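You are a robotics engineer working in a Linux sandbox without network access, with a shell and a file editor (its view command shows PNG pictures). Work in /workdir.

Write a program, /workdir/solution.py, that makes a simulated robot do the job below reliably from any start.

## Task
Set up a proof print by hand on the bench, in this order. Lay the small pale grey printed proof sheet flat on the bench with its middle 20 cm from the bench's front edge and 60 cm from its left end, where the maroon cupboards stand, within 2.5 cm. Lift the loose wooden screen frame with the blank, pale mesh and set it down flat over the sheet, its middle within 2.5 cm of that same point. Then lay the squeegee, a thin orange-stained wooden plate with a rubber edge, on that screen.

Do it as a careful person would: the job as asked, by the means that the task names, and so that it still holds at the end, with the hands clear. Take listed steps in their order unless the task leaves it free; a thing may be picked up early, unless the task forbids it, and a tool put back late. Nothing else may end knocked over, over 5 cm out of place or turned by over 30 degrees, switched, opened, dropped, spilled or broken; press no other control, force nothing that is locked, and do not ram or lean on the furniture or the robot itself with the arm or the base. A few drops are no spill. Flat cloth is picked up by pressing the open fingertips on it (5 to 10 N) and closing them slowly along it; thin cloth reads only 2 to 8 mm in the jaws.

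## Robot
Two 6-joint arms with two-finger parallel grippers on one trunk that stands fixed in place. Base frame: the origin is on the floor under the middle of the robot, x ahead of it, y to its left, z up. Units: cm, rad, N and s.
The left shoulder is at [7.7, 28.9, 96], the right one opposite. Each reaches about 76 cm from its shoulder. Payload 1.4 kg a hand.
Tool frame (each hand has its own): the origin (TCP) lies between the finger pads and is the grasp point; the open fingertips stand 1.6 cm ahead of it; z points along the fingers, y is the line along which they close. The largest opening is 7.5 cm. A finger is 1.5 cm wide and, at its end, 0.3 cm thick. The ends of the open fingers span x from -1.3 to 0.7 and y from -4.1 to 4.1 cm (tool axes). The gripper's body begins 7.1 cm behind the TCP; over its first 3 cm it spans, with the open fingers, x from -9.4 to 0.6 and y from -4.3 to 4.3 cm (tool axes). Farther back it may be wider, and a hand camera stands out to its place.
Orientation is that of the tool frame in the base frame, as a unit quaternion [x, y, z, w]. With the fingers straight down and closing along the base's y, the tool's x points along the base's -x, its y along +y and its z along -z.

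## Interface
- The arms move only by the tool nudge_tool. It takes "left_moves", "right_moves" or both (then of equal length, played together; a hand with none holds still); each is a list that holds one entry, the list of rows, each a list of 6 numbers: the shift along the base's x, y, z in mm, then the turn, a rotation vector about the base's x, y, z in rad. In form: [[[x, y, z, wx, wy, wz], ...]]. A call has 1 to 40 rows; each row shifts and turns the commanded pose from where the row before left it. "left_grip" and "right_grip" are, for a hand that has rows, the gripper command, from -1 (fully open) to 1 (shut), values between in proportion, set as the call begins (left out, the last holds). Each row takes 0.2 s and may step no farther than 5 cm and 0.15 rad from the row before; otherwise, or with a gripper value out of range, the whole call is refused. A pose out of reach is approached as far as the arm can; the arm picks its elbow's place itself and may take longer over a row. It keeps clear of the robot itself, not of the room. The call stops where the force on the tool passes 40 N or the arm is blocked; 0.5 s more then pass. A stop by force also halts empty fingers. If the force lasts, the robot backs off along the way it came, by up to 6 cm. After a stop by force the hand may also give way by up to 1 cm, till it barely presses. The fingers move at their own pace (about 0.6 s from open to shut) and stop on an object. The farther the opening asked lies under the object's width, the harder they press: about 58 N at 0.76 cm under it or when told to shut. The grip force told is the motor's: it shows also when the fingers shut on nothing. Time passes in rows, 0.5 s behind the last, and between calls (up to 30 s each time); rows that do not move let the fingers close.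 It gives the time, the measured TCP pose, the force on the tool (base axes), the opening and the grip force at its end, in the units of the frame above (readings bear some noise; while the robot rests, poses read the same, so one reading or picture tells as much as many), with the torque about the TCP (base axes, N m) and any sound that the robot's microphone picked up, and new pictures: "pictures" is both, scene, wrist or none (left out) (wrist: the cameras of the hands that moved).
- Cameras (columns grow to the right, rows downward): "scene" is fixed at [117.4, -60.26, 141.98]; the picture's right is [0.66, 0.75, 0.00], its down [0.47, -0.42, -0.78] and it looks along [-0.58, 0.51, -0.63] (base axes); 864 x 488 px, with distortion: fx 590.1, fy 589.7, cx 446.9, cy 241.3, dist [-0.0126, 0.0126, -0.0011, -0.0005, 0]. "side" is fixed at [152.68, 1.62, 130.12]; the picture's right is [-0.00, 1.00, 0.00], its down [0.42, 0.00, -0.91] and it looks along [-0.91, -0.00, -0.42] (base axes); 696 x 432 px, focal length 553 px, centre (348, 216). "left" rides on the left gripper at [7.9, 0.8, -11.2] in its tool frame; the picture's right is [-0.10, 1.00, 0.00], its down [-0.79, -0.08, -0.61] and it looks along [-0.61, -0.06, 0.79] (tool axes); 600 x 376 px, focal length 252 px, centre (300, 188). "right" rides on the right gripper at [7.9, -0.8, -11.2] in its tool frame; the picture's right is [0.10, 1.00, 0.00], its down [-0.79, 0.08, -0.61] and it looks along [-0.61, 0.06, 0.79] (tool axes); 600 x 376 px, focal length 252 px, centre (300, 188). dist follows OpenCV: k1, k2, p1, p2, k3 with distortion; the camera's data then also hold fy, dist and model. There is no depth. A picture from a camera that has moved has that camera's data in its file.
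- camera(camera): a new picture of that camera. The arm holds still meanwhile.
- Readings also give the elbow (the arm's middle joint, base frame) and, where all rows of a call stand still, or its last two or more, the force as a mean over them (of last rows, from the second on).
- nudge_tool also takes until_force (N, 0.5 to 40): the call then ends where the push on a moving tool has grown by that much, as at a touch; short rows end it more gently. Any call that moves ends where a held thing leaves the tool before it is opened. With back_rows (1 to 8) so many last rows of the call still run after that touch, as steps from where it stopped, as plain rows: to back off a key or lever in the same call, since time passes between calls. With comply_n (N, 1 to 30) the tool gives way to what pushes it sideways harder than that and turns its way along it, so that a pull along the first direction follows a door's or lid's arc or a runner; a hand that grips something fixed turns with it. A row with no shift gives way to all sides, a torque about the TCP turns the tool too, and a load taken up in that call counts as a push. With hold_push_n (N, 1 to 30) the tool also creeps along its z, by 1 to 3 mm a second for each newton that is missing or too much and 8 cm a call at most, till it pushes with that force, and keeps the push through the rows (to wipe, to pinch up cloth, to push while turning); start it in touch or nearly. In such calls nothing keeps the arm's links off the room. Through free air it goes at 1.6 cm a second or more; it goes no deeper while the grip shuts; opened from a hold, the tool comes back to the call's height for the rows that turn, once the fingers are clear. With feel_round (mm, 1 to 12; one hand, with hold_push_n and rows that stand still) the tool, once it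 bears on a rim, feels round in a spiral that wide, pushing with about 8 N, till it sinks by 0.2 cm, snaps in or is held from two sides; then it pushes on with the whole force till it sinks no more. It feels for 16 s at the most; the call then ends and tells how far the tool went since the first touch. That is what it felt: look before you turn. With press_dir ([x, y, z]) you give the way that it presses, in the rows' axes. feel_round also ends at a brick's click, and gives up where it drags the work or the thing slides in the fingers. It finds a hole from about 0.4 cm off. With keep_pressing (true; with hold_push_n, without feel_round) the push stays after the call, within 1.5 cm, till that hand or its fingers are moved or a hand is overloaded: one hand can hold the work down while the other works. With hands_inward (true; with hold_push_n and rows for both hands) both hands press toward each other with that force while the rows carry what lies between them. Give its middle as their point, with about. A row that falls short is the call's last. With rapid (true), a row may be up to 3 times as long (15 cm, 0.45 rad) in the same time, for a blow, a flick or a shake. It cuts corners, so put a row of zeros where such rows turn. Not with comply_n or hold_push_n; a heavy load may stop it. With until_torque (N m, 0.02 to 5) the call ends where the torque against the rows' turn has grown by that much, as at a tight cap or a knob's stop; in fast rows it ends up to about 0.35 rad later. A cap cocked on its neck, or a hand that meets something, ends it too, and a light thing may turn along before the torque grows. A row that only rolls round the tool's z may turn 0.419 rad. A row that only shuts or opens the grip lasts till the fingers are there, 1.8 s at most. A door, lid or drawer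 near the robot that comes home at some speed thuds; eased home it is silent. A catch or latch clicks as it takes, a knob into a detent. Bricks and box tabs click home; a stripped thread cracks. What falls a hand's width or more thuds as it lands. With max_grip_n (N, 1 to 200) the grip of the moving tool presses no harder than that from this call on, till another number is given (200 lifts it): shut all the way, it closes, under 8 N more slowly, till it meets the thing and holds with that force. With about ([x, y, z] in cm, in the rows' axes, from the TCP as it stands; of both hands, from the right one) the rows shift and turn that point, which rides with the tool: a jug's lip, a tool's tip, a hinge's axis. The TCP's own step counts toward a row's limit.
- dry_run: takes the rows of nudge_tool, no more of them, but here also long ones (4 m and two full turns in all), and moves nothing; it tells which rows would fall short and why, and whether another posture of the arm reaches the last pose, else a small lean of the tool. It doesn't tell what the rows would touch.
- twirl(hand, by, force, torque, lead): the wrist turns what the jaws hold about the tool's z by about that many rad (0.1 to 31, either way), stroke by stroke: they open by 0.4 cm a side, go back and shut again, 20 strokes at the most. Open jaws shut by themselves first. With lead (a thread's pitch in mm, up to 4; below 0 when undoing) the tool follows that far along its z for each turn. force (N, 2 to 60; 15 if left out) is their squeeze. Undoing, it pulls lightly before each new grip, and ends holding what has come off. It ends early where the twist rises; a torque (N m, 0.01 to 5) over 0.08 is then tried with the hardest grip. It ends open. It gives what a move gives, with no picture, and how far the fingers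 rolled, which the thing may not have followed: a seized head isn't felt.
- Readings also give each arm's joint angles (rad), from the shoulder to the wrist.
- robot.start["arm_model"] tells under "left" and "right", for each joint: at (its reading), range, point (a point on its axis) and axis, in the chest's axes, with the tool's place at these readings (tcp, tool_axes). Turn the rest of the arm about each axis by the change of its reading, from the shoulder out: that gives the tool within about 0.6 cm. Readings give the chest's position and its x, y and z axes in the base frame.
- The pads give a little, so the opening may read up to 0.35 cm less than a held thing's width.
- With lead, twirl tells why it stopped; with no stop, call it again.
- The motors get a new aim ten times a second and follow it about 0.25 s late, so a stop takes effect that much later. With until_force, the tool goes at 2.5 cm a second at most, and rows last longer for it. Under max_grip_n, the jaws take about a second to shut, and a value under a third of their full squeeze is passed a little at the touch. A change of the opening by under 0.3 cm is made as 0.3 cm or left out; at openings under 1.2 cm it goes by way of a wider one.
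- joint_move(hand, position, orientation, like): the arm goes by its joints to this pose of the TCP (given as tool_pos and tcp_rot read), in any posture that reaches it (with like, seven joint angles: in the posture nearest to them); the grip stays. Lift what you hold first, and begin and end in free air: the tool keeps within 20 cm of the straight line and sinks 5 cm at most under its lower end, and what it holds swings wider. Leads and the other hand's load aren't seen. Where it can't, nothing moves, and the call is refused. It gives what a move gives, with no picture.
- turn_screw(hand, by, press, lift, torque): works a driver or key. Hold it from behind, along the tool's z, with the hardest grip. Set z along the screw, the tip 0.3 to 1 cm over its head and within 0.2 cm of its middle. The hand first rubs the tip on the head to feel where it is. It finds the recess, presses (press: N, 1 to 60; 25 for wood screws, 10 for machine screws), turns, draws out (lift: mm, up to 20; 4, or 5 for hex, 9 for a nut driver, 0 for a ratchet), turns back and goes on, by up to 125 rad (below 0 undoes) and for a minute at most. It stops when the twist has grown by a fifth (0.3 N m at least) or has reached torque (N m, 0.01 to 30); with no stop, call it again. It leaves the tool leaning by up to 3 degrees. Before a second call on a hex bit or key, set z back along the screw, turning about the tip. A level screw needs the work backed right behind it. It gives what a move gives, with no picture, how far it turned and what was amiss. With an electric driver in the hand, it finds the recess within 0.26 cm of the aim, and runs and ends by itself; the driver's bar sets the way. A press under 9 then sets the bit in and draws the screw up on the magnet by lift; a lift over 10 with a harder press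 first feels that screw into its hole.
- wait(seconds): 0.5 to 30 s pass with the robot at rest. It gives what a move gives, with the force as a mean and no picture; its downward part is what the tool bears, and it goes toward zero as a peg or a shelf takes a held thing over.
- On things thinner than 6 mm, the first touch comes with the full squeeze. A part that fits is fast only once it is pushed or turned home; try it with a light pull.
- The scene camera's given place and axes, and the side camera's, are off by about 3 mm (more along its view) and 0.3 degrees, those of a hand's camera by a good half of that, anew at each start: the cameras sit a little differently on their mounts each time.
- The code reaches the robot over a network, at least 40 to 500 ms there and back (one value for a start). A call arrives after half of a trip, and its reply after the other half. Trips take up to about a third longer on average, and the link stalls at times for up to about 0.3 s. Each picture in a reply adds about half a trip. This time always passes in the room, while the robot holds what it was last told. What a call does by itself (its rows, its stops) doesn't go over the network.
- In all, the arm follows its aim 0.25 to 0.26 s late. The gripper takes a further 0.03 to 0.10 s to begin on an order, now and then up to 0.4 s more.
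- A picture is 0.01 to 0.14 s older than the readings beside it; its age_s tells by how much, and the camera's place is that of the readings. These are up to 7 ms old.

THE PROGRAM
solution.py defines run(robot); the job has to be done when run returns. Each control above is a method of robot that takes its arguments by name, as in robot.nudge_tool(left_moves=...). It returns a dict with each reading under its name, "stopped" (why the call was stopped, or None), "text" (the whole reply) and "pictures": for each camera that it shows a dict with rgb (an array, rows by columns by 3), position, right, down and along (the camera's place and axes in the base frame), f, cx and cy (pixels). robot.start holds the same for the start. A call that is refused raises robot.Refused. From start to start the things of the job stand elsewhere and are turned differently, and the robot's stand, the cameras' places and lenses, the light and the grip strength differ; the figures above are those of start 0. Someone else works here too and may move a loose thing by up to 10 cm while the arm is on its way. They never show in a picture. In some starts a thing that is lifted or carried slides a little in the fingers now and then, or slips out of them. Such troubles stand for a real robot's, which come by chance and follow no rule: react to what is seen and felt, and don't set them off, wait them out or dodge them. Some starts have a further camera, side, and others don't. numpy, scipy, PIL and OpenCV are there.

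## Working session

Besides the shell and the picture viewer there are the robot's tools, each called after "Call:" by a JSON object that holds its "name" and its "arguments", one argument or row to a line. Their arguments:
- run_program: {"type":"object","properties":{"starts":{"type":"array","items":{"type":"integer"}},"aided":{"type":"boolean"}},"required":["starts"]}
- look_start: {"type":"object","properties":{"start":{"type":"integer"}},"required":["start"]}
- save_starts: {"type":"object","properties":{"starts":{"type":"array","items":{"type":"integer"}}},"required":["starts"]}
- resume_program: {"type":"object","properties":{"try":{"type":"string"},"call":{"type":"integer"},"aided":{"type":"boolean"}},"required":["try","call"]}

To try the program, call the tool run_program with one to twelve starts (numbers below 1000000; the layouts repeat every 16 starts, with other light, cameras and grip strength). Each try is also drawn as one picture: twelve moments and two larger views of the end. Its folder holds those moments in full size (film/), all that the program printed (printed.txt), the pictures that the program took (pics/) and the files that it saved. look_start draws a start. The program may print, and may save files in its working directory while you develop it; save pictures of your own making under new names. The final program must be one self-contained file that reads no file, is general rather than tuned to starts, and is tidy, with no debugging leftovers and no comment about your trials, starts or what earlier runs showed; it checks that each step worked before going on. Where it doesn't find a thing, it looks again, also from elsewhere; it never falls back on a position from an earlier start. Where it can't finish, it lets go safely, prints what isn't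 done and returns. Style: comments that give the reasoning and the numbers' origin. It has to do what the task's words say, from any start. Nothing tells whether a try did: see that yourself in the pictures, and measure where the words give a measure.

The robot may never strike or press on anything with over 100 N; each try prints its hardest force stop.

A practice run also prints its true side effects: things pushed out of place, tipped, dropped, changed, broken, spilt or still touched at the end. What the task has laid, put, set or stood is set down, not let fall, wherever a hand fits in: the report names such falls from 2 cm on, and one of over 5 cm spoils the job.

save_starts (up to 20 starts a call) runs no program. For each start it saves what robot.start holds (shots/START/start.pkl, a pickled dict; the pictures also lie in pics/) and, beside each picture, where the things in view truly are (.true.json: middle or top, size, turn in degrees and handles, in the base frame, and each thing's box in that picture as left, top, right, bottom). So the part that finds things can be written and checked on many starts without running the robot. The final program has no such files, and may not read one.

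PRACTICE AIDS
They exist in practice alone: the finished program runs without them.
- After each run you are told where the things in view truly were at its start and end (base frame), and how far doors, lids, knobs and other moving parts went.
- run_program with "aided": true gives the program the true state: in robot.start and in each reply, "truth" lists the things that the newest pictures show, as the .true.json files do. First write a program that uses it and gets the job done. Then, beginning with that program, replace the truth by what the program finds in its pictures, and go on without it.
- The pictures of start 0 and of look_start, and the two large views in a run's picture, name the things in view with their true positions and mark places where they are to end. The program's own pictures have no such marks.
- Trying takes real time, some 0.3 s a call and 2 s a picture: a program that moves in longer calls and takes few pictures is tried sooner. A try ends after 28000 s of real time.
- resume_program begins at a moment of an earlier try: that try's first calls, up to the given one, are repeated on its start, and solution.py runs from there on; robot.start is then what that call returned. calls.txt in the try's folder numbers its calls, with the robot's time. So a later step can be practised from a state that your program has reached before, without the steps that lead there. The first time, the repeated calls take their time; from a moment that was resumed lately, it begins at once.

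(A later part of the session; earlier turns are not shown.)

```bash
cd /workdir/runs/010_start21; cut -c1-330 log.txt | sed 's/ | be[+-][^[]*\[[^]]*\]-\?[0-9]*//' | head -120
```

```text
   2.6 l d=[-3.4 35.8 10.9] a=13.5 -> p=[ 29.11  44.11 105.08] z=[ 0.24  0.01 -0.97] aim-p=[-0.1 -0.1 -0.1] F=[-4.4, -3.2, -4.4] w=7.51 q3=1.546 
   3.9 r d=[ 0.6 -2.1  5.1] a=12.0 -> p=[ 29.79 -17.8  102.63] z=[ 0.2  -0.   -0.98] aim-p=[ 0.2 -0.2  0.4] F=[-2.8, 0.1, -4.5] w=7.51 q3=1.641 
  LOOK 1 be+0.98 [40.  71.8 75. ]0 | sq+0.99 [56.  35.6 79.8]0 e[0.1 0.6 0. ] | sh+1.00 [50.1 21.5 75.1]7 e[ 0.1  0.5 -0. ] | bl+0.84 [58.1 36.6 77. ]0 e[0.1 0.6 0. ] | fr+0.97 [ 55.7 -25.6  76.6]0 e[ 0.1  0.6 -0. ] [1, 1, 1] [[0.5, -0.9, -0.3, -2.8, 4.7, -2.3], [0.3, 0.5, -0.2, 1.3, 1.9, -2.4]]
STEP slide_sheet
   7.6 r d=[ -3.1 -18.7  -2.4] a=3.2 -> p=[ 26.97 -36.3  100.54] z=[ 0.15 -0.   -0.99] aim-p=[ 0.2  0.1 -0.2] F=[-0.9, 1.9, -0.2] w=7.51 q3=1.894 
  11.1 l d=[ 17.6 -22.1 -19.1] a=11.2 -> p=[46.98 21.08 85.93] z=[ 0.34 -0.01 -0.94] aim-p=[ 0.2 -0.  -0.3] F=[-7.1, 2.7, 0.3] w=3.04 q3=1.819 
  LOOK 2 be+0.87 [40.  71.8 75. ]0 | sq+0.98 [56.  35.6 79.8]0 e[0.1 0.6 0. ] | sh+1.00 [50.1 21.5 75.1]7 e[ 0.1  0.5 -0. ] | bl+0.80 [58.2 36.5 77. ]0 e[0.2 0.5 0. ] | fr+0.96 [ 55.7 -25.6  76.6]0 e[ 0.1  0.6 -0. ] [1, 1] [[0.1, 1.2, -1.1, 1.9, 6.0, -2.3]]
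  13.2 l d=[ 0.7 -2.  -7.5] a=4.0 -> p=[47.66 21.31 78.19] z=[ 0.35  0.01 -0.94] aim-p=[-0.3 -0.2 -0.8] F=[-1.8, -0.1, 1.2] w=3.04 q3=1.909 
  14.1 l d=[-0.5 -0.2 -0.4] a=0.8 -> p=[47.27 21.18 77.73] z=[ 0.34  0.   -0.94] aim-p=[-0.4 -0.2 -0.8] F=[2.4, -1.0, 2.0] w=3.04 q3=1.923 
  16.1 l d=[0 0 0] a=0.0 -> p=[47.51 21.1  76.66] z=[ 0.35 -0.   -0.94] aim-p=[-0.6 -0.1  0.3] F=[-0.2, 0.0, 5.0] w=3.02 q3=1.93 push 
  21.6 l d=[10.  -9.7 -0. ] a=0.0 -> p=[58.2  11.26 76.93] z=[ 0.38 -0.02 -0.93] aim-p=[-1.3 -0.1  0. ] F=[-6.1, 4.7, 5.4] w=3.02 q3=1.115 push 
  22.6 l d=[-0.7  0.1 -0. ] a=0.0 -> p=[58.07 11.21 76.98] z=[ 0.39 -0.02 -0.92] aim-p=[-1.9  0.1 -0. ] F=[4.3, -0.8, 6.9] w=3.02 q3=1.147 push 
  23.5 l d=[-0.6  0.1 -0. ] a=0.0 -> p=[57.91 11.2  76.99] z=[ 0.4  -0.02 -0.92] aim-p=[-2.3  0.2 -0. ] F=[5.6, -1.8, 6.6] w=3.04 q3=1.196 push 
  25.2 l d=[0. 0. 5.] a=0.0 -> p=[55.51 11.73 78.21] z=[ 0.32  0.01 -0.95] aim-p=[ 0.1 -0.3  3.8] F=[3.2, -1.0, -1.6] w=3.04 q3=1.194 
  26.6 l d=[-2.  -0.4  9.4] a=1.4 -> p=[53.54 11.26 87.65] z=[ 0.34 -0.01 -0.94] aim-p=[ 0.  -0.2  3.8] F=[7.3, -3.0, -0.9] w=3.04 q3=1.166 
  LOOK 3 be+0.67 [40.  71.8 75. ]0 | sq+0.97 [56.  35.6 79.8]0 e[0.1 0.6 0. ] | sh+0.98 [58.5 12.2 75.1]5 e[ 0.1  0.5 -0. ] | bl+0.91 [58.1 36.6 77. ]1 e[0.1 0.6 0. ] | fr+0.97 [ 55.7 -25.6  76.6]0 e[ 0.1  0.6 -0. ] [1, 1] [[-0.0, 1.7, -1.4, 3.3, 6.0, -2.3]]
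STEP slide_sheet
  28.3 l d=[ 2.1  0.2 -1.5] a=1.0 -> p=[55.67 11.66 87.29] z=[ 0.37 -0.   -0.93] aim-p=[-0.1  0.1  2.2] F=[-6.3, 1.7, -1.4] w=3.04 q3=1.077 
  29.1 l d=[-0.1  0.3 -1.5] a=1.7 -> p=[55.55 12.02 85.5 ] z=[ 0.34  0.   -0.94] aim-p=[-0.  -0.   2.5] F=[-8.7, 2.8, -0.6] w=3.04 q3=1.075 
  LOOK 4 be+0.67 [40.  71.8 75. ]0 | sq+0.98 [56.  35.6 79.8]0 e[0.1 0.6 0. ] | sh+0.99 [58.5 12.2 75.1]5 e[ 0.1  0.5 -0. ] | bl+0.90 [58.  36.6 77. ]0 e[ 0.   0.6 -0. ] | fr+0.96 [ 55.7 -25.6  76.6]0 e[ 0.1  0.6 -0. ] [1, 1] [[-0.4, 1.4, -1.4, 3.0, 6.1, -2.8]]
  31.2 l d=[ 0.4  0.2 -7.8] a=0.6 -> p=[55.79 11.82 78.33] z=[ 0.35 -0.01 -0.94] aim-p=[-0.2  0.1  1.9] F=[-2.7, 0.7, 2.7] w=3.04 q3=1.22 
  32.0 l d=[-0.2  0.1 -0.6] a=0.8 -> p=[55.49 11.9  77.53] z=[ 0.34 -0.   -0.94] aim-p=[-0.1  0.2  2.1] F=[4.4, -1.2, 0.1] w=3.04 q3=1.22 
  34.1 l d=[0 0 0] a=0.0 -> p=[55.83 11.84 76.54] z=[ 0.35 -0.01 -0.94] aim-p=[-0.5  0.2  3.1] F=[-1.2, -1.8, 5.0] w=3.04 q3=1.223 push 
  35.4 l d=[ 1.6 -0.4  0. ] a=0.0 -> p=[57.5  11.36 76.6 ] z=[ 0.36 -0.01 -0.93] aim-p=[-0.6  0.3  3. ] F=[-7.8, 1.7, 4.3] w=3.04 q3=1.098 push 
  37.0 l d=[0. 0. 5.] a=0.0 -> p=[56.47 11.68 78.43] z=[ 0.31  0.01 -0.95] aim-p=[ 0.5 -0.   6.2] F=[-5.9, 1.9, -0.9] w=3.04 q3=1.054 
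  38.5 l d=[-3.1 -0.3  9.1] a=1.9 -> p=[53.94 11.52 88.15] z=[ 0.35 -0.01 -0.94] aim-p=[-0.1 -0.2  5.6] F=[1.4, -0.3, -1.6] w=3.04 q3=1.124 
  LOOK 5 be+0.67 [40.  71.8 75. ]0 | sq+0.98 [56.  35.6 79.8]0 e[0.1 0.6 0. ] | sh+1.00 [59.  12.  75.1]5 e[ 0.1  0.5 -0. ] | bl+0.90 [58.1 36.6 77. ]0 e[ 0.1  0.6 -0. ] | fr+0.97 [ 55.7 -25.6  76.6]0 e[ 0.1  0.6 -0. ] [1, 1] [[-0.0, 1.6, -1.5, 3.1, 6.1, -2.5]]
STEP set_frame
  42.0 l d=[-27.3  28.2  11.9] a=12.4 -> p=[ 27.15  39.72 100.25] z=[ 0.14  0.01 -0.99] aim-p=[-0.2  0.1  5.3] F=[-2.8, -0.7, -4.3] w=7.49 q3=1.841 
  44.9 r d=[ 21.7  -0.8 -13.9] a=26.1 -> p=[ 48.33 -37.24  86.51] z=[ 0.56 -0.02 -0.83] aim-p=[ 0.6  0.2 -0.1] F=[-2.6, 0.0, -0.8] w=7.51 q3=2.011 
  LOOK 6 be+0.67 [40.  71.8 75. ]0 | sq+1.00 [56.  35.6 79.8]0 e[0.1 0.6 0. ] | sh+1.00 [59.  12.1 75.1]5 e[ 0.1  0.6 -0. ] | bl+0.96 [58.  36.6 77. ]0 e[ 0.   0.6 -0. ] | fr+0.98 [ 55.7 -25.6  76.6]0 e[ 0.1  0.6 -0. ] [1, 1] [[0.1, 0.5, -0.2, 3.4, 0.8, -1.6]]
  46.7 r d=[ 3.6  0.1 -5.4] a=1.2 -> p=[ 51.74 -36.84  81.33] z=[ 0.57  0.01 -0.82] aim-p=[ 0.5 -0.  -0.3] F=[-5.3, -0.2, 1.2] w=7.51 q3=1.916 
  48.1 r d=[-0.1 -0.3 -3.7] a=0.7 -> p=[ 52.38 -37.06  77.82] z=[ 0.59 -0.   -0.81] aim-p=[-0.1 -0.1 -0.5] F=[-0.2, -1.1, 2.8] w=7.51 q3=1.932 
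  49.0 r d=[-0.7 -0.  -0.2] a=1.0 -> p=[ 51.84 -37.06  77.49] z=[ 0.57 -0.   -0.82] aim-p=[-0.3 -0.1 -0.4] F=[0.7, -0.9, 2.6] w=7.51 q3=1.943 
  51.5 r d=[0 0 0] a=0.0 -> p=[ 51.79 -37.11  77.46] z=[ 0.57 -0.01 -0.82] aim-p=[0.  0.1 0. ] F=[0.4, 1.3, 1.9] w=2.99 q3=1.944 
  52.9 r d=[ 0. -0.  4.] a=0.0 -> p=[ 49.82 -37.16  78.88] z=[ 0.51 -0.01 -0.86] aim-p=[2.  0.1 2.6] F=[0.8, -0.1, -7.4] w=2.99 q3=1.941 
  54.4 r d=[2.  0.  2.6] a=4.5 -> p=[ 50.69 -37.4   80.33] z=[ 0.52 -0.02 -0.85] aim-p=[3.1 0.4 3.7] F=[-5.0, -0.2, -7.0] w=2.99 q3=1.908 
  55.5 r d=[1.1 0.3 1.1] a=3.6 -> p=[ 51.59 -37.45  80.95] z=[ 0.55 -0.02 -0.83] aim-p=[3.3 0.7 4.2] F=[2.0, 0.0, -6.6] w=2.99 q3=1.902 
  LOOK 7 be+0.67 [40.  71.8 75. ]0 | sq+1.00 [56.  35.6 79.8]0 e[0.1 0.6 0. ] | sh+1.00 [59.  12.1 75.1]5 e[ 0.1  0.6 -0. ] | bl+0.98 [58.  36.6 77. ]0 | fr+0.86 [ 55.5 -26.   79.7][-1. -0. -1.] e[0.2 0.6 0.1]t1 [1, 0] [[0.1, 0.5, -0.2, 3.4, 0.8, -1.6]]
  61.9 r d=[ 4.7 37.7 -0.9] a=1.6 -> p=[57.07 -1.09 80.56] z=[ 0.59 -0.02 -0.81] aim-p=[2.5 2.1 3.8] F=[-13.5, -10.2, -3.8] w=2.99 q3=0.953 
  63.0 r d=[-0.8  1.4 -0.5] a=4.3 -> p=[56.41  0.07 80.22] z=[ 0.56 -0.01 -0.83] aim-p=[2.4 2.3 3.7] F=[-13.8, -11.0, -3.9] w=2.99 q3=0.897 
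  LOOK 8 be+0.67 [40.  71.8 75. ]0 | sq+1.00 [56.  35.7 79.8]0 e[0.1 0.7 0. ] | sh-0.00 [59.  12.1 75.1]5 e[ 0.1  0.6 -0. ] | bl+0.96 [58.  36.6 77. ]0 e[ 0.   0.6 -0. ] | fr+0.90 [60.8 10.3 78.3][-3.  1. -1.] e[0.3 0.5 0.2]t3 [1, 1] [[0.3, -0.7, -0.5, 0.8, 2.2, -1.5]]
  64.6 r d=[-0.6  1.4 -1.2] a=3.1 -> p=[56.05  0.15 78.16] z=[ 0.54 -0.01 -0.84] aim-p=[2.4 2.4 4.3] F=[12.2, 8.8, -6.5] w=2.99 q3=0.972 
  65.4 r d=[-0.1  0.1  0.6] a=1.0 -> p=[55.94  0.23 78.13] z=[ 0.54 -0.   -0.84] aim-p=[2.4 2.4 4.9] F=[12.3, 8.6, -6.3] w=2.99 q3=0.981 
  66.4 r d=[0.1 0.  0.6] a=0.6 -> p=[55.83  0.23 78.36] z=[ 0.54 -0.   -0.84] aim-p=[2.6 2.5 5.3] F=[12.5, 9.3, -8.0] w=2.99 q3=0.972 
  LOOK 9 be+0.67 [40.  71.8 75. ]0 | sq+1.00 [56.  35.6 79.8]0 e[0.1 0.6 0. ] | sh-0.00 [59.  12.1 75.1]5 e[ 0.1  0.6 -0. ] | bl+0.96 [58.  36.6 77. ]0 e[ 0.   0.6 -0. ] | fr+0.91 [59.8 11.7 77.1][-0.  1.  0.] e[0.3 0.4 0.2]t1 [1, 1] [[0.3, -0.8, -0.6, 0.6, 2.4, -1.5]]
  67.8 r d=[0.2 0.1 0.6] a=0.8 -> p=[55.73  0.18 78.2 ] z=[ 0.53 -0.   -0.85] aim-p=[2.9 2.6 5.9] F=[-6.3, -4.4, -6.5] w=2.99 q3=0.972 
  68.7 r d=[0.3 0.1 0.6] a=0.8 -> p=[55.84  0.28 78.6 ] z=[ 0.54  0.   -0.84] aim-p=[3.1 2.5 6.1] F=[-6.3, -6.1, -6.8] w=2.99 q3=0.969 
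  LOOK 10 be+0.67 [40.  71.8 75. ]0 | sq+1.00 [56.  35.7 79.8]0 e[0.1 0.7 0. ] | sh-0.00 [59.  12.1 75.1]5 e[ 0.1  0.6 -0. ] | bl+0.96 [58.  36.6 77. ]0 e[ 0.   0.6 -0. ] | fr+0.90 [59.7 11.9 77.5][-0.  0.  1.] e[0.3 0.4 0.2]t1 [1, 1] [[0.3, -0.7, -0.6, 0.6, 2.5, -1.4]]
  70.5 r d=[ 0.2 -0.1 -1. ] a=0.8 -> p=[56.25  0.47 78.51] z=[ 0.55  0.01 -0.83] aim-p=[2.9 2.3 5.2] F=[5.2, 3.5, -5.6] w=2.99 q3=0.979 
  73.9 r d=[-2.9 -2.3 -5.9] a=10.5 -> p=[55.73  0.28 77.54] z=[ 0.54  0.   -0.84] aim-p=[0.5 0.2 0.3] F=[-3.7, -3.4, -0.1] w=2.99 q3=0.997 
  LOOK 11 be+0.67 [40.  71.8 75. ]0 | sq+1.00 [56.  35.6 79.8]0 e[0.1 0.6 0. ] | sh-0.00 [59.  12.1 75.1]5 e[0.1 0.6 0.1] | bl+0.96 [58.  36.6 77. ]0 e[ 0.   0.6 -0. ] | fr+0.91 [59.6 11.9 76.7]1 e[0.2 0.4 0.1] [1, 1] [[0.4, -0.6, -0.4, 1.0, 2.2, -1.5]]
  76.3 r d=[0 0 0] a=0.0 -> p=[55.94  0.53 77.88] z=[ 0.55  0.01 -0.84] aim-p=[0.4 0.  0.1] F=[-2.0, -2.1, 0.1] w=6.98 q3=0.99 
  78.0 r d=[0. 0. 5.] a=0.0 -> p=[55.7   0.3  81.42] z=[ 0.54  0.   -0.84] aim-p=[0.6 0.2 1.5] F=[1.0, 0.9, -2.9] w=6.98 q3=0.932 
  79.1 r d=[0.2 0.2 1.5] a=0.9 -> p=[56.05  0.58 83.17] z=[ 0.54  0.01 -0.84] aim-p=[0.5 0.2 1.3] F=[2.8, 2.2, -1.1] w=6.98 q3=0.887 
  80.5 r d=[-3.1 -0.1  5.7] a=0.3 -> p=[53.3   0.67 89.17] z=[ 0.55  0.02 -0.83] aim-p=[0.1 0.1 1. ] F=[10.4, 7.4, 0.3] w=6.98 q3=0.972 
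  LOOK 12 be+0.67 [40.  71.8 75. ]0 | sq+0.99 [56.  35.6 79.8]0 e[0.1 0.6 0. ] | sh-0.00 [59.  12.1 75.1]5 e[0.1 0.6 0.1] | bl+0.91 [58.  36.6 77. ]0 e[ 0.   0.6 -0. ] | fr+0.99 [59.5 12.  76.6]1 e[0.1 0.5 0. ] [1, 1] [[0.6, -0.3, -0.7, 1.1, 2.2, -1.6]]
STEP draw_squeegee_out 1.0
  84.2 r d=[-26.5 -36.9  11.1] a=25.6 -> p=[ 26.93 -35.93 100.37] z=[ 0.14  0.01 -0.99] aim-p=[ 0.2 -0.   0.6] F=[1.9, 0.1, 0.9] w=7.49 q3=1.883 
  87.0 l d=[ 23.1  -4.1 -10.1] a=17.1 -> p=[50.11 35.84 90.77] z=[ 0.43 -0.02 -0.9 ] aim-p=[-0.1 -0.1  4.7] F=[0.6, 1.3, 1.7] w=3.98 q3=1.691 
  LOOK 13 be+1.00 [40.  71.8 75. ]0 | sq+0.99 [56.  35.6 79.8]0 e[0.1 0.6 0. ] | sh-0.00 [59.  12.1 75.1]5 e[0.1 0.6 0.1] | bl+0.97 [58.1 36.6 77. ]0 e[ 0.1  0.6 -0. ] | fr+1.00 [59.5 12.  76.6]1 e[0.1 0.5 0. ] [1, 1] [[0.1, 0.3, -1.1, 0.2, 5.9, -2.1]]
  89.5 l d=[12.   1.1 -6.9] a=3.7 -> p=[62.49 35.46 84.43] z=[ 0.44 -0.01 -0.9 ] aim-p=[-0.4  0.   4.5] F=[-13.7, -0.4, -0.2] w=3.98 q3=1.056 
  LOOK 14 be+0.77 [40.  71.8 75. ]0 | sq+0.96 [56.  35.5 79.8]0 e[0.1 0.5 0. ] | sh-0.00 [59.  12.1 75.1]5 e[0.1 0.6 0.1] | bl+0.93 [58.  36.5 77. ]0 e[ 0.   0.5 -0. ] | fr+1.00 [59.5 12.  76.6]1 e[0.1 0.5 0. ] [1, 1] [[-0.7, 0.3, -1.4, 0.1, 6.2, -2.4]]
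  91.7 l d=[ 0.6  0.1 -2.9] a=1.0 -> p=[62.03 35.51 81.37] z=[ 0.42 -0.   -0.91] aim-p=[ 0.2  0.  -0.2] F=[-4.8, -0.4, 0.9] w=3.98 q3=1.059 
  94.0 l d=[-2.8  0.  -0.2] a=0.5 -> p=[59.82 35.46 80.72] z=[ 0.43  0.   -0.9 ] aim-p=[-0.4  0.1  0.3] F=[8.8, 0.5, 0.3] w=3.98 q3=1.281 
  95.0 l d=[-0.6  0.1  0.5] a=0.5 -> p=[59.07 35.46 80.85] z=[ 0.42  0.   -0.91] aim-p=[-0.3  0.2  0.6] F=[10.0, 0.7, -1.8] w=3.98 q3=1.316 
  95.9 l d=[0.1 0.1 0.3] a=0.2 -> p=[58.93 35.47 80.82] z=[ 0.41 -0.   -0.91] aim-p=[0.  0.2 1. ] F=[0.7, 0.7, -1.2] w=3.98 q3=1.314 
  96.9 l d=[ 0.7 -0.2 -0.5] a=0.7 -> p=[59.54 35.34 81.37] z=[ 0.42  0.   -0.91] aim-p=[ 0.1  0.1 -0. ] F=[-9.8, -0.4, 0.9] w=3.98 q3=1.264 
  98.4 l d=[0. 0. 4.] a=0.0 -> p=[58.94 35.26 83.68] z=[ 0.38  0.   -0.92] aim-p=[0.7 0.2 1.6] F=[1.7, 0.6, -2.5] w=3.98 q3=1.192 
 100.1 l d=[-9.7  0.3  7.5] a=2.5 -> p=[49.44 35.67 92.08] z=[ 0.42  0.01 -0.91] aim-p=[0.4 0.1 0.8] F=[5.4, -0.1, 1.7] w=3.98 q3=1.646 
  LOOK 15 be+0.97 [40.  71.8 75. ]0 | sq+0.99 [54.4 35.5 79.9]-1 e[0.1 0.6 0.1] | sh-0.00 [59.  12.1 75.1]5 e[0.1 0.6 0.1] | bl+0.93 [58.  36.6 77. ]-1 e[-0.   0.6 -0. ] | fr+1.00 [59.5 12.  76.6]1 e[0.1 0.5 0. ] [1, 1] [[0.2, 0.0, -1.3, 0.2, 6.1, -2.5]]
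STEP carry_squeegee 2.5
 103.7 l d=[-4.  1. -4.] a=59.9 -> p=[46.63 36.59 88.27] z=[ 0.8 -0.1 -0.6] aim-p=[ 0.2 -0.   0.7] F=[2.5, -1.0, 2.5] w=4.48 q3=2.452 
 105.7 l d=[-0.3 -0.1 -7. ] a=34.9 -> p=[46.27 36.43 81.79] z=[ 0.93 -0.15 -0.34] aim-p=[ 0.3 -0.   0.2] F=[-0.7, -1.4, 4.9] w=4.48 q3=2.601 
 106.6 l d=[ 0.1  0.  -0.5] a=3.5 -> p=[46.27 36.42 81.78] z=[ 0.93 -0.15 -0.34] aim-p=[ 0.4  0.  -0.4] F=[-1.0, 0.2, 3.3] w=4.48 q3=2.601 
 107.4 l d=[ 0.1  0.  -0.5] a=3.5 -> p=[46.52 36.7  81.37] z=[ 0.92 -0.2  -0.32] aim-p=[ 0.2 -0.2 -0.5] F=[0.3, -0.5, 3.7] w=4.48 q3=2.55 
  LOOK 16 be+0.67 [40.  71.8 75. ]0 | sq+0.96 [54.4 35.6 79.9]-1 e[0.1 0.7 0.1] | sh-0.00 [59.  12.1 75.1]5 e[0.1 0.6 0.1] | bl+0.96 [58.  36.6 77. ]0 e[-0.   0.6 -0. ] | fr+1.00 [59.5 12.  76.6]1 e[0.1 0.5 0. ] [1, 1] [[1.5, 0.0, -1.8, -1.2, 5.2, -1.4]]
 108.9 l d=[-0.1 -0.5 -0.1] a=2.6 -> p=[47.81 36.46 80.66] z=[ 0.93 -0.2  -0.31] aim-p=[ 0.2 -0.5 -0.4] F=[0.1, 0.4, -1.0] w=4.48 q3=2.55 
 110.8 l d=[ 2.7 -0.9 -0.8] a=0.2 -> p=[50.36 35.25 80.13] z=[ 0.93 -0.21 -0.29] aim-p=[ 0.3 -0.1 -0.7] F=[-3.6, 0.3, -0.4] w=4.48 q3=2.466 
 112.0 l d=[ 0.1  0.4 -0.3] a=1.6 -> p=[50.44 35.54 79.65] z=[ 0.93 -0.2  -0.31] aim-p=[ 0.4 -0.1 -0.5] F=[0.4, -0.1, 3.4] w=4.48 q3=2.454 
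 115.7 l d=[0 0 0] a=0.0 -> p=[50.84 35.62 80.88] z=[ 0.94 -0.2  -0.27] aim-p=[-0.  -0.2 -1.7] F=[-0.6, 0.1, 2.4] w=2.05 q3=2.45 
 119.2 l d=[0. 0. 4.] a=0.0 -> p=[50.3  35.45 82.66] z=[ 0.92 -0.2  -0.34] aim-p=[0.5 0.  0.5] F=[1.1, 0.3, -5.7] w=1.69 q3=2.498 
 121.2 l d=[0 0 0] a=0.0 -> p=[50.29 35.5  82.65] z=[ 0.92 -0.21 -0.34] aim-p=[ 0.5 -0.   0.5] F=[1.4, -0.9, -3.6] w=1.64 q3=2.498 
 122.1 l d=[0.2 0.1 0.6] a=2.5 -> p=[50.44 35.57 83.09] z=[ 0.93 -0.2  -0.32] aim-p=[0.6 0.  0.7] F=[1.9, 0.9, -0.6] w=1.64 q3=2.501 
 126.2 l d=[  9.1 -23.6   0.2] a=14.6 -> p=[59.61 12.03 83.94] z=[ 0.9   0.02 -0.43] aim-p=[ 0.5 -0.   0.1] F=[-3.6, 2.9, 0.6] w=1.64 q3=2.128 
 127.0 l d=[-0.1 -0.  -0.6] a=3.2 -> p=[59.47 12.04 83.06] z=[ 0.89  0.02 -0.45] aim-p=[ 0.6 -0.   0.3] F=[-3.2, 1.5, 1.3] w=1.64 q3=2.126 
 128.3 l d=[ 0.1 -0.  -2.1] a=1.0 -> p=[59.4  12.11 80.89] z=[ 0.89  0.01 -0.45] aim-p=[ 0.7 -0.1  0.4] F=[-3.6, 1.2, 1.9] w=1.64 q3=2.122 
 129.9 l d=[ 0.1 -0.1 -1.9] a=0.6 -> p=[60.2  11.87 80.36] z=[ 0.92  0.01 -0.4 ] aim-p=[ 0.1  0.  -1. ] F=[-3.4, 0.2, 4.1] w=1.64 q3=2.089 
 131.4 l d=[-0.7  0.1 -1.4] a=2.9 -> p=[60.16 11.77 80.27] z=[ 0.92  0.   -0.39] aim-p=[-0.5  0.3 -2.3] F=[-0.1, -0.9, 2.0] w=1.64 q3=2.089 
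 132.9 l d=[0 0 0] a=0.0 -> p=[60.02 11.8  79.78] z=[ 0.91  0.   -0.41] aim-p=[-0.4  0.2 -1.8] F=[-0.8, -1.1, 1.8] w=2.83 q3=2.089 
 134.5 l d=[0 0 0] a=0.0 -> p=[59.88 11.53 79.46] z=[ 0.91 -0.   -0.42] aim-p=[-0.3  0.5 -1.5] F=[1.6, -0.8, 1.0] w=4.21 q3=2.087 
 137.6 l d=[-3.5  0.4 -0.5] a=1.6 -> p=[56.82 11.93 79.22] z=[ 0.91 -0.   -0.42] aim-p=[-0.7  0.6 -1.7] F=[3.8, -1.9, -1.5] w=4.21 q3=2.224 
 138.9 l d=[-0.5  0.  -0.3] a=2.0 -> p=[56.44 12.   79.23] z=[ 0.9   0.01 -0.43] aim-p=[-0.8  0.5 -2. ] F=[2.9, 0.4, -1.6] w=4.21 q3=2.236 
 140.1 l d=[-1.1 -0.   2.7] a=0.6 -> p=[54.25 12.48 79.71] z=[ 0.87  0.02 -0.49] aim-p=[0.3 0.  0.2] F=[2.6, -0.6, -4.2] w=4.23 q3=2.32 
 143.2 l d=[-2.7 -0.6 11.3] a=64.8 -> p=[51.55 12.07 91.73] z=[ 0.5  -0.08 -0.86] aim-p=[ 0.3 -0.1 -0.5] F=[-6.5, 2.2, -1.0] w=4.23 q3=1.653 
  LOOK 17 be+1.00 [40.  71.8 75. ]0 | sq+0.96 [62.2 14.3 76.1]9 e[ 0.1  0.6 -0. ] | sh-0.00 [59.  12.1 75.1]5 e[0.1 0.6 0.1] | bl+0.97 [58.  36.6 77. ]0 e[ 0.   0.6 -0. ] | fr+1.00 [59.1 12.7 76.6]0 e[0.2 0.5 0. ] [1, 1] [[0.3, 1.5, -1.7, 3.4, 5.8, -2.1]]
STEP None
 146.4 l d=[-23.3  26.4   8.2] a=34.4 -> p=[27.03 39.87 99.43] z=[ 0.09 -0.01 -1.  ] aim-p=[0.2 0.  0. ] F=[0.2, -0.2, -2.8] w=7.51 q3=1.831 
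```

```bash
cd /workdir/dev && wc -l *.py build.sh && cat build.sh && cat p_arm.py
```

```text
   19 e1.py
   13 e2.py
   23 e3.py
   32 e4.py
   14 e5.py
   30 kin.py
    8 mont.py
   28 mot.py
   32 off.py
  163 p_arm.py
   44 p_debug.py
   86 p_eyes.py
  345 p_job.py
  312 p_see.py
  238 p_see_old.py
   29 p_truth.py
   10 plan_test.py
   11 t1.py
   15 t2.py
   24 t3.py
   14 t4.py
   34 t5.py
   16 t6.py
   11 t7.py
   39 t8.py
   12 t9.py
   23 util.py
    2 build.sh
 1627 total
#!/bin/sh
cd /workdir/dev; cat p_arm.py p_see.py p_eyes.py p_job.py "$@" > ../solution.py; python3 -c "exec(open('/workdir/solution.py').read().replace('log.txt','/tmp/log.txt'))"
from itertools import product

import cv2
import numpy as np
from scipy.spatial import ConvexHull
from scipy.spatial.transform import Rotation

BENCH_Z = 75.0
UP = np.array([0.0, 0.0, 1.0])


class Stuck(Exception):
    """The job cannot go on."""


class Retry(Exception):
    """This attempt at a step has failed; the step begins again with a new look."""


def spin(vector):
    return cv2.Rodrigues(np.asarray(vector, float))[0]


def spin_of(matrix):
    return Rotation.from_matrix(matrix).as_rotvec()


def heading(yaw):
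    return np.array([np.cos(yaw), np.sin(yaw), 0.0])


def wrap(angle, period=2 * np.pi):
    return (angle + period / 2) % period - period / 2


def hand_axes(yaw, pitch, roll=0.0):
    down = np.diag([-1.0, 1.0, -1.0])
    return spin(UP * yaw) @ spin([0, -np.radians(pitch), 0]) @ down @ spin(UP * np.radians(roll))


class Arm:
    def __init__(self, link, side):
        self.link, self.side = link, side
        start = link.robot.start
        model = start["arm_model"][side]
        chest, origin = np.array(start["chest axes"]).T, np.array(start["chest position"])
        self.joints = [i for i, (low, high) in enumerate(model["range"]) if high > low]
        self.home = np.array(model["at"])[self.joints]
        self.limits = np.array(model["range"])[self.joints]
        self.points = np.array(model["point"])[self.joints] @ chest.T + origin
        self.axes = np.array(model["axis"])[self.joints] @ chest.T
        self.tcp = chest @ model["tcp"] + origin
        self.tool = spin(spin_of(chest @ np.array(model["tool_axes"]).T))
        self.fix = np.zeros(6)
        self.mark()

    def forward(self, angles):
        turn, shift, points, axes = np.eye(3), np.zeros(3), [], []
        for point, axis, angle in zip(self.points, self.axes, angles - self.home):
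            points.append(turn @ point + shift)
            axes.append(turn @ axis)
            step = spin(axis * angle)
            shift, turn = shift + turn @ (point - step @ point), turn @ step
        return turn @ self.tcp + shift, turn @ self.tool, np.array(points), np.array(axes)

    def solve(self, place, axes):
        angles = self.home.copy()
        for _ in range(40):
            tcp, tool, points, joint_axes = self.forward(angles)
            miss = np.r_[place - tcp, 20 * cv2.Rodrigues(axes @ tool.T)[0].ravel()]
            if np.linalg.norm(miss) < 0.05:
                return angles
            jacobian = np.vstack([np.cross(joint_axes, tcp - points).T, 20 * joint_axes.T])
            step = jacobian.T @ np.linalg.solve(jacobian @ jacobian.T + np.eye(6), miss)
            angles = np.clip(angles + step * min(1, 0.4 / np.abs(step).max()), *self.limits.T)
        return None

    def reaches(self, place, axes, elbow=0.85):
        angles = self.solve(place, axes)
        if angles is None or angles[2] < elbow:
            return False
        return min((angles - self.limits[:, 0]).min(), (self.limits[:, 1] - angles).min()) > 0.1

    def parts(self, hand_only):
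        tcp, axes = self.read_pose
        inner = self.width / 2
        parts = [np.vstack([box((1.6, 0.7, 0.1), (-0.2, side * (inner + 0.1), 1.8)),
                            box((5.0, 3.2, 0.1), (-1.5, side * (inner + 1.4), -6.5))]) for side in (-1, 1)]
        parts.append(box((11.5, 9.0, 3.5), (-3.9, 0, -8.3)))
        if hand_only:
            return [part @ axes.T + tcp for part in parts]
        parts += [box((9, 9, 9), (-4.3, 0, -12)), box((9, 5, 5), (6, 0, -11.2))]
        joints = self.forward(np.array(self.read("joint angles"))[self.joints])[2]
        links = [np.vstack([box(8, a), box(8, b)]) for a, b in zip(joints, joints[1:])]
        return [part @ axes.T + tcp for part in parts] + links

    def read(self, name):
        return self.link.readings[f"{self.side}_{name}"]

    @property
    def read_pose(self):
        return np.array(self.read("tool_pos")), Rotation.from_quat(self.read("tcp_rot")).as_matrix()

    @property
    def pose(self):
        place, axes = self.read_pose
        return place + self.fix[:3], spin(self.fix[3:]) @ axes

    @property
    def width(self):
        return self.read("gripper_width")

    def nudge(self, shift=(0, 0, 0), turn=(0, 0, 0), step=2.5, rest=0, width=None, **options):
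        shift, turn = np.asarray(shift, float), np.asarray(turn, float)
        count = max(1, np.linalg.norm(shift) / step, np.linalg.norm(turn) / min(0.1, 0.05 * step))
        count = min(int(np.ceil(count)), 40 - rest)
        options[f"{self.side}_moves"] = [[(np.r_[10 * shift, turn] / count).tolist()] * count + [[0.0] * 6] * rest]
        if width is not None:
            options[f"{self.side}_grip"] = float(np.clip(1 - width / 3.75, -1, 1))
        reply = self.link.readings = self.link.robot.nudge_tool(**options)
        self.aim = self.aim[0] + shift, spin(turn) @ self.aim[1]
        if reply["stopped"]:
            self.mark()
            raise Retry(f"the {self.side} arm was stopped: {reply['stopped']}")

    def move(self, place, axes, within=0.3, tries=3, **options):
        for attempt in range(tries):
            now, now_axes = self.pose
            shift, turn = place - now, spin_of(axes @ now_axes.T)
            if attempt and max(np.linalg.norm(shift), 20 * np.linalg.norm(turn)) < within:
                break
            self.nudge(shift, turn, **options)
        return place - self.pose[0]

    def mark(self):
        self.aim = self.read_pose

    def relax(self, further=(0, 0, 0), **options):
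        place, axes = self.read_pose
        self.nudge(place - self.aim[0] + further, spin_of(axes @ self.aim[1].T), **options)

    def touch_down(self, force):
        self.nudge(rest=6, hold_push_n=force, press_dir=[0, 0, -1])

    def rise(self, height):
        place, axes = self.pose
        if place[2] < height - 1:
            self.move(np.r_[place[:2], height], axes, within=1.5)

    def stand(self, place, pitch):
        self.rise(BENCH_Z + 12)
        place, axes = np.array(place, float), hand_axes(0, pitch)
        now, now_axes = self.pose
        if max(np.linalg.norm(place - now), 20 * np.linalg.norm(spin_of(axes @ now_axes.T))) > 3:
            self.move(place, axes, within=3, tries=2, step=4, width=7.5)

    def park(self):
        self.stand((27, 40 if self.side == "left" else -36, 100), 8)


class Link:
    def __init__(self, robot):
        self.robot, self.readings = robot, robot.start
```

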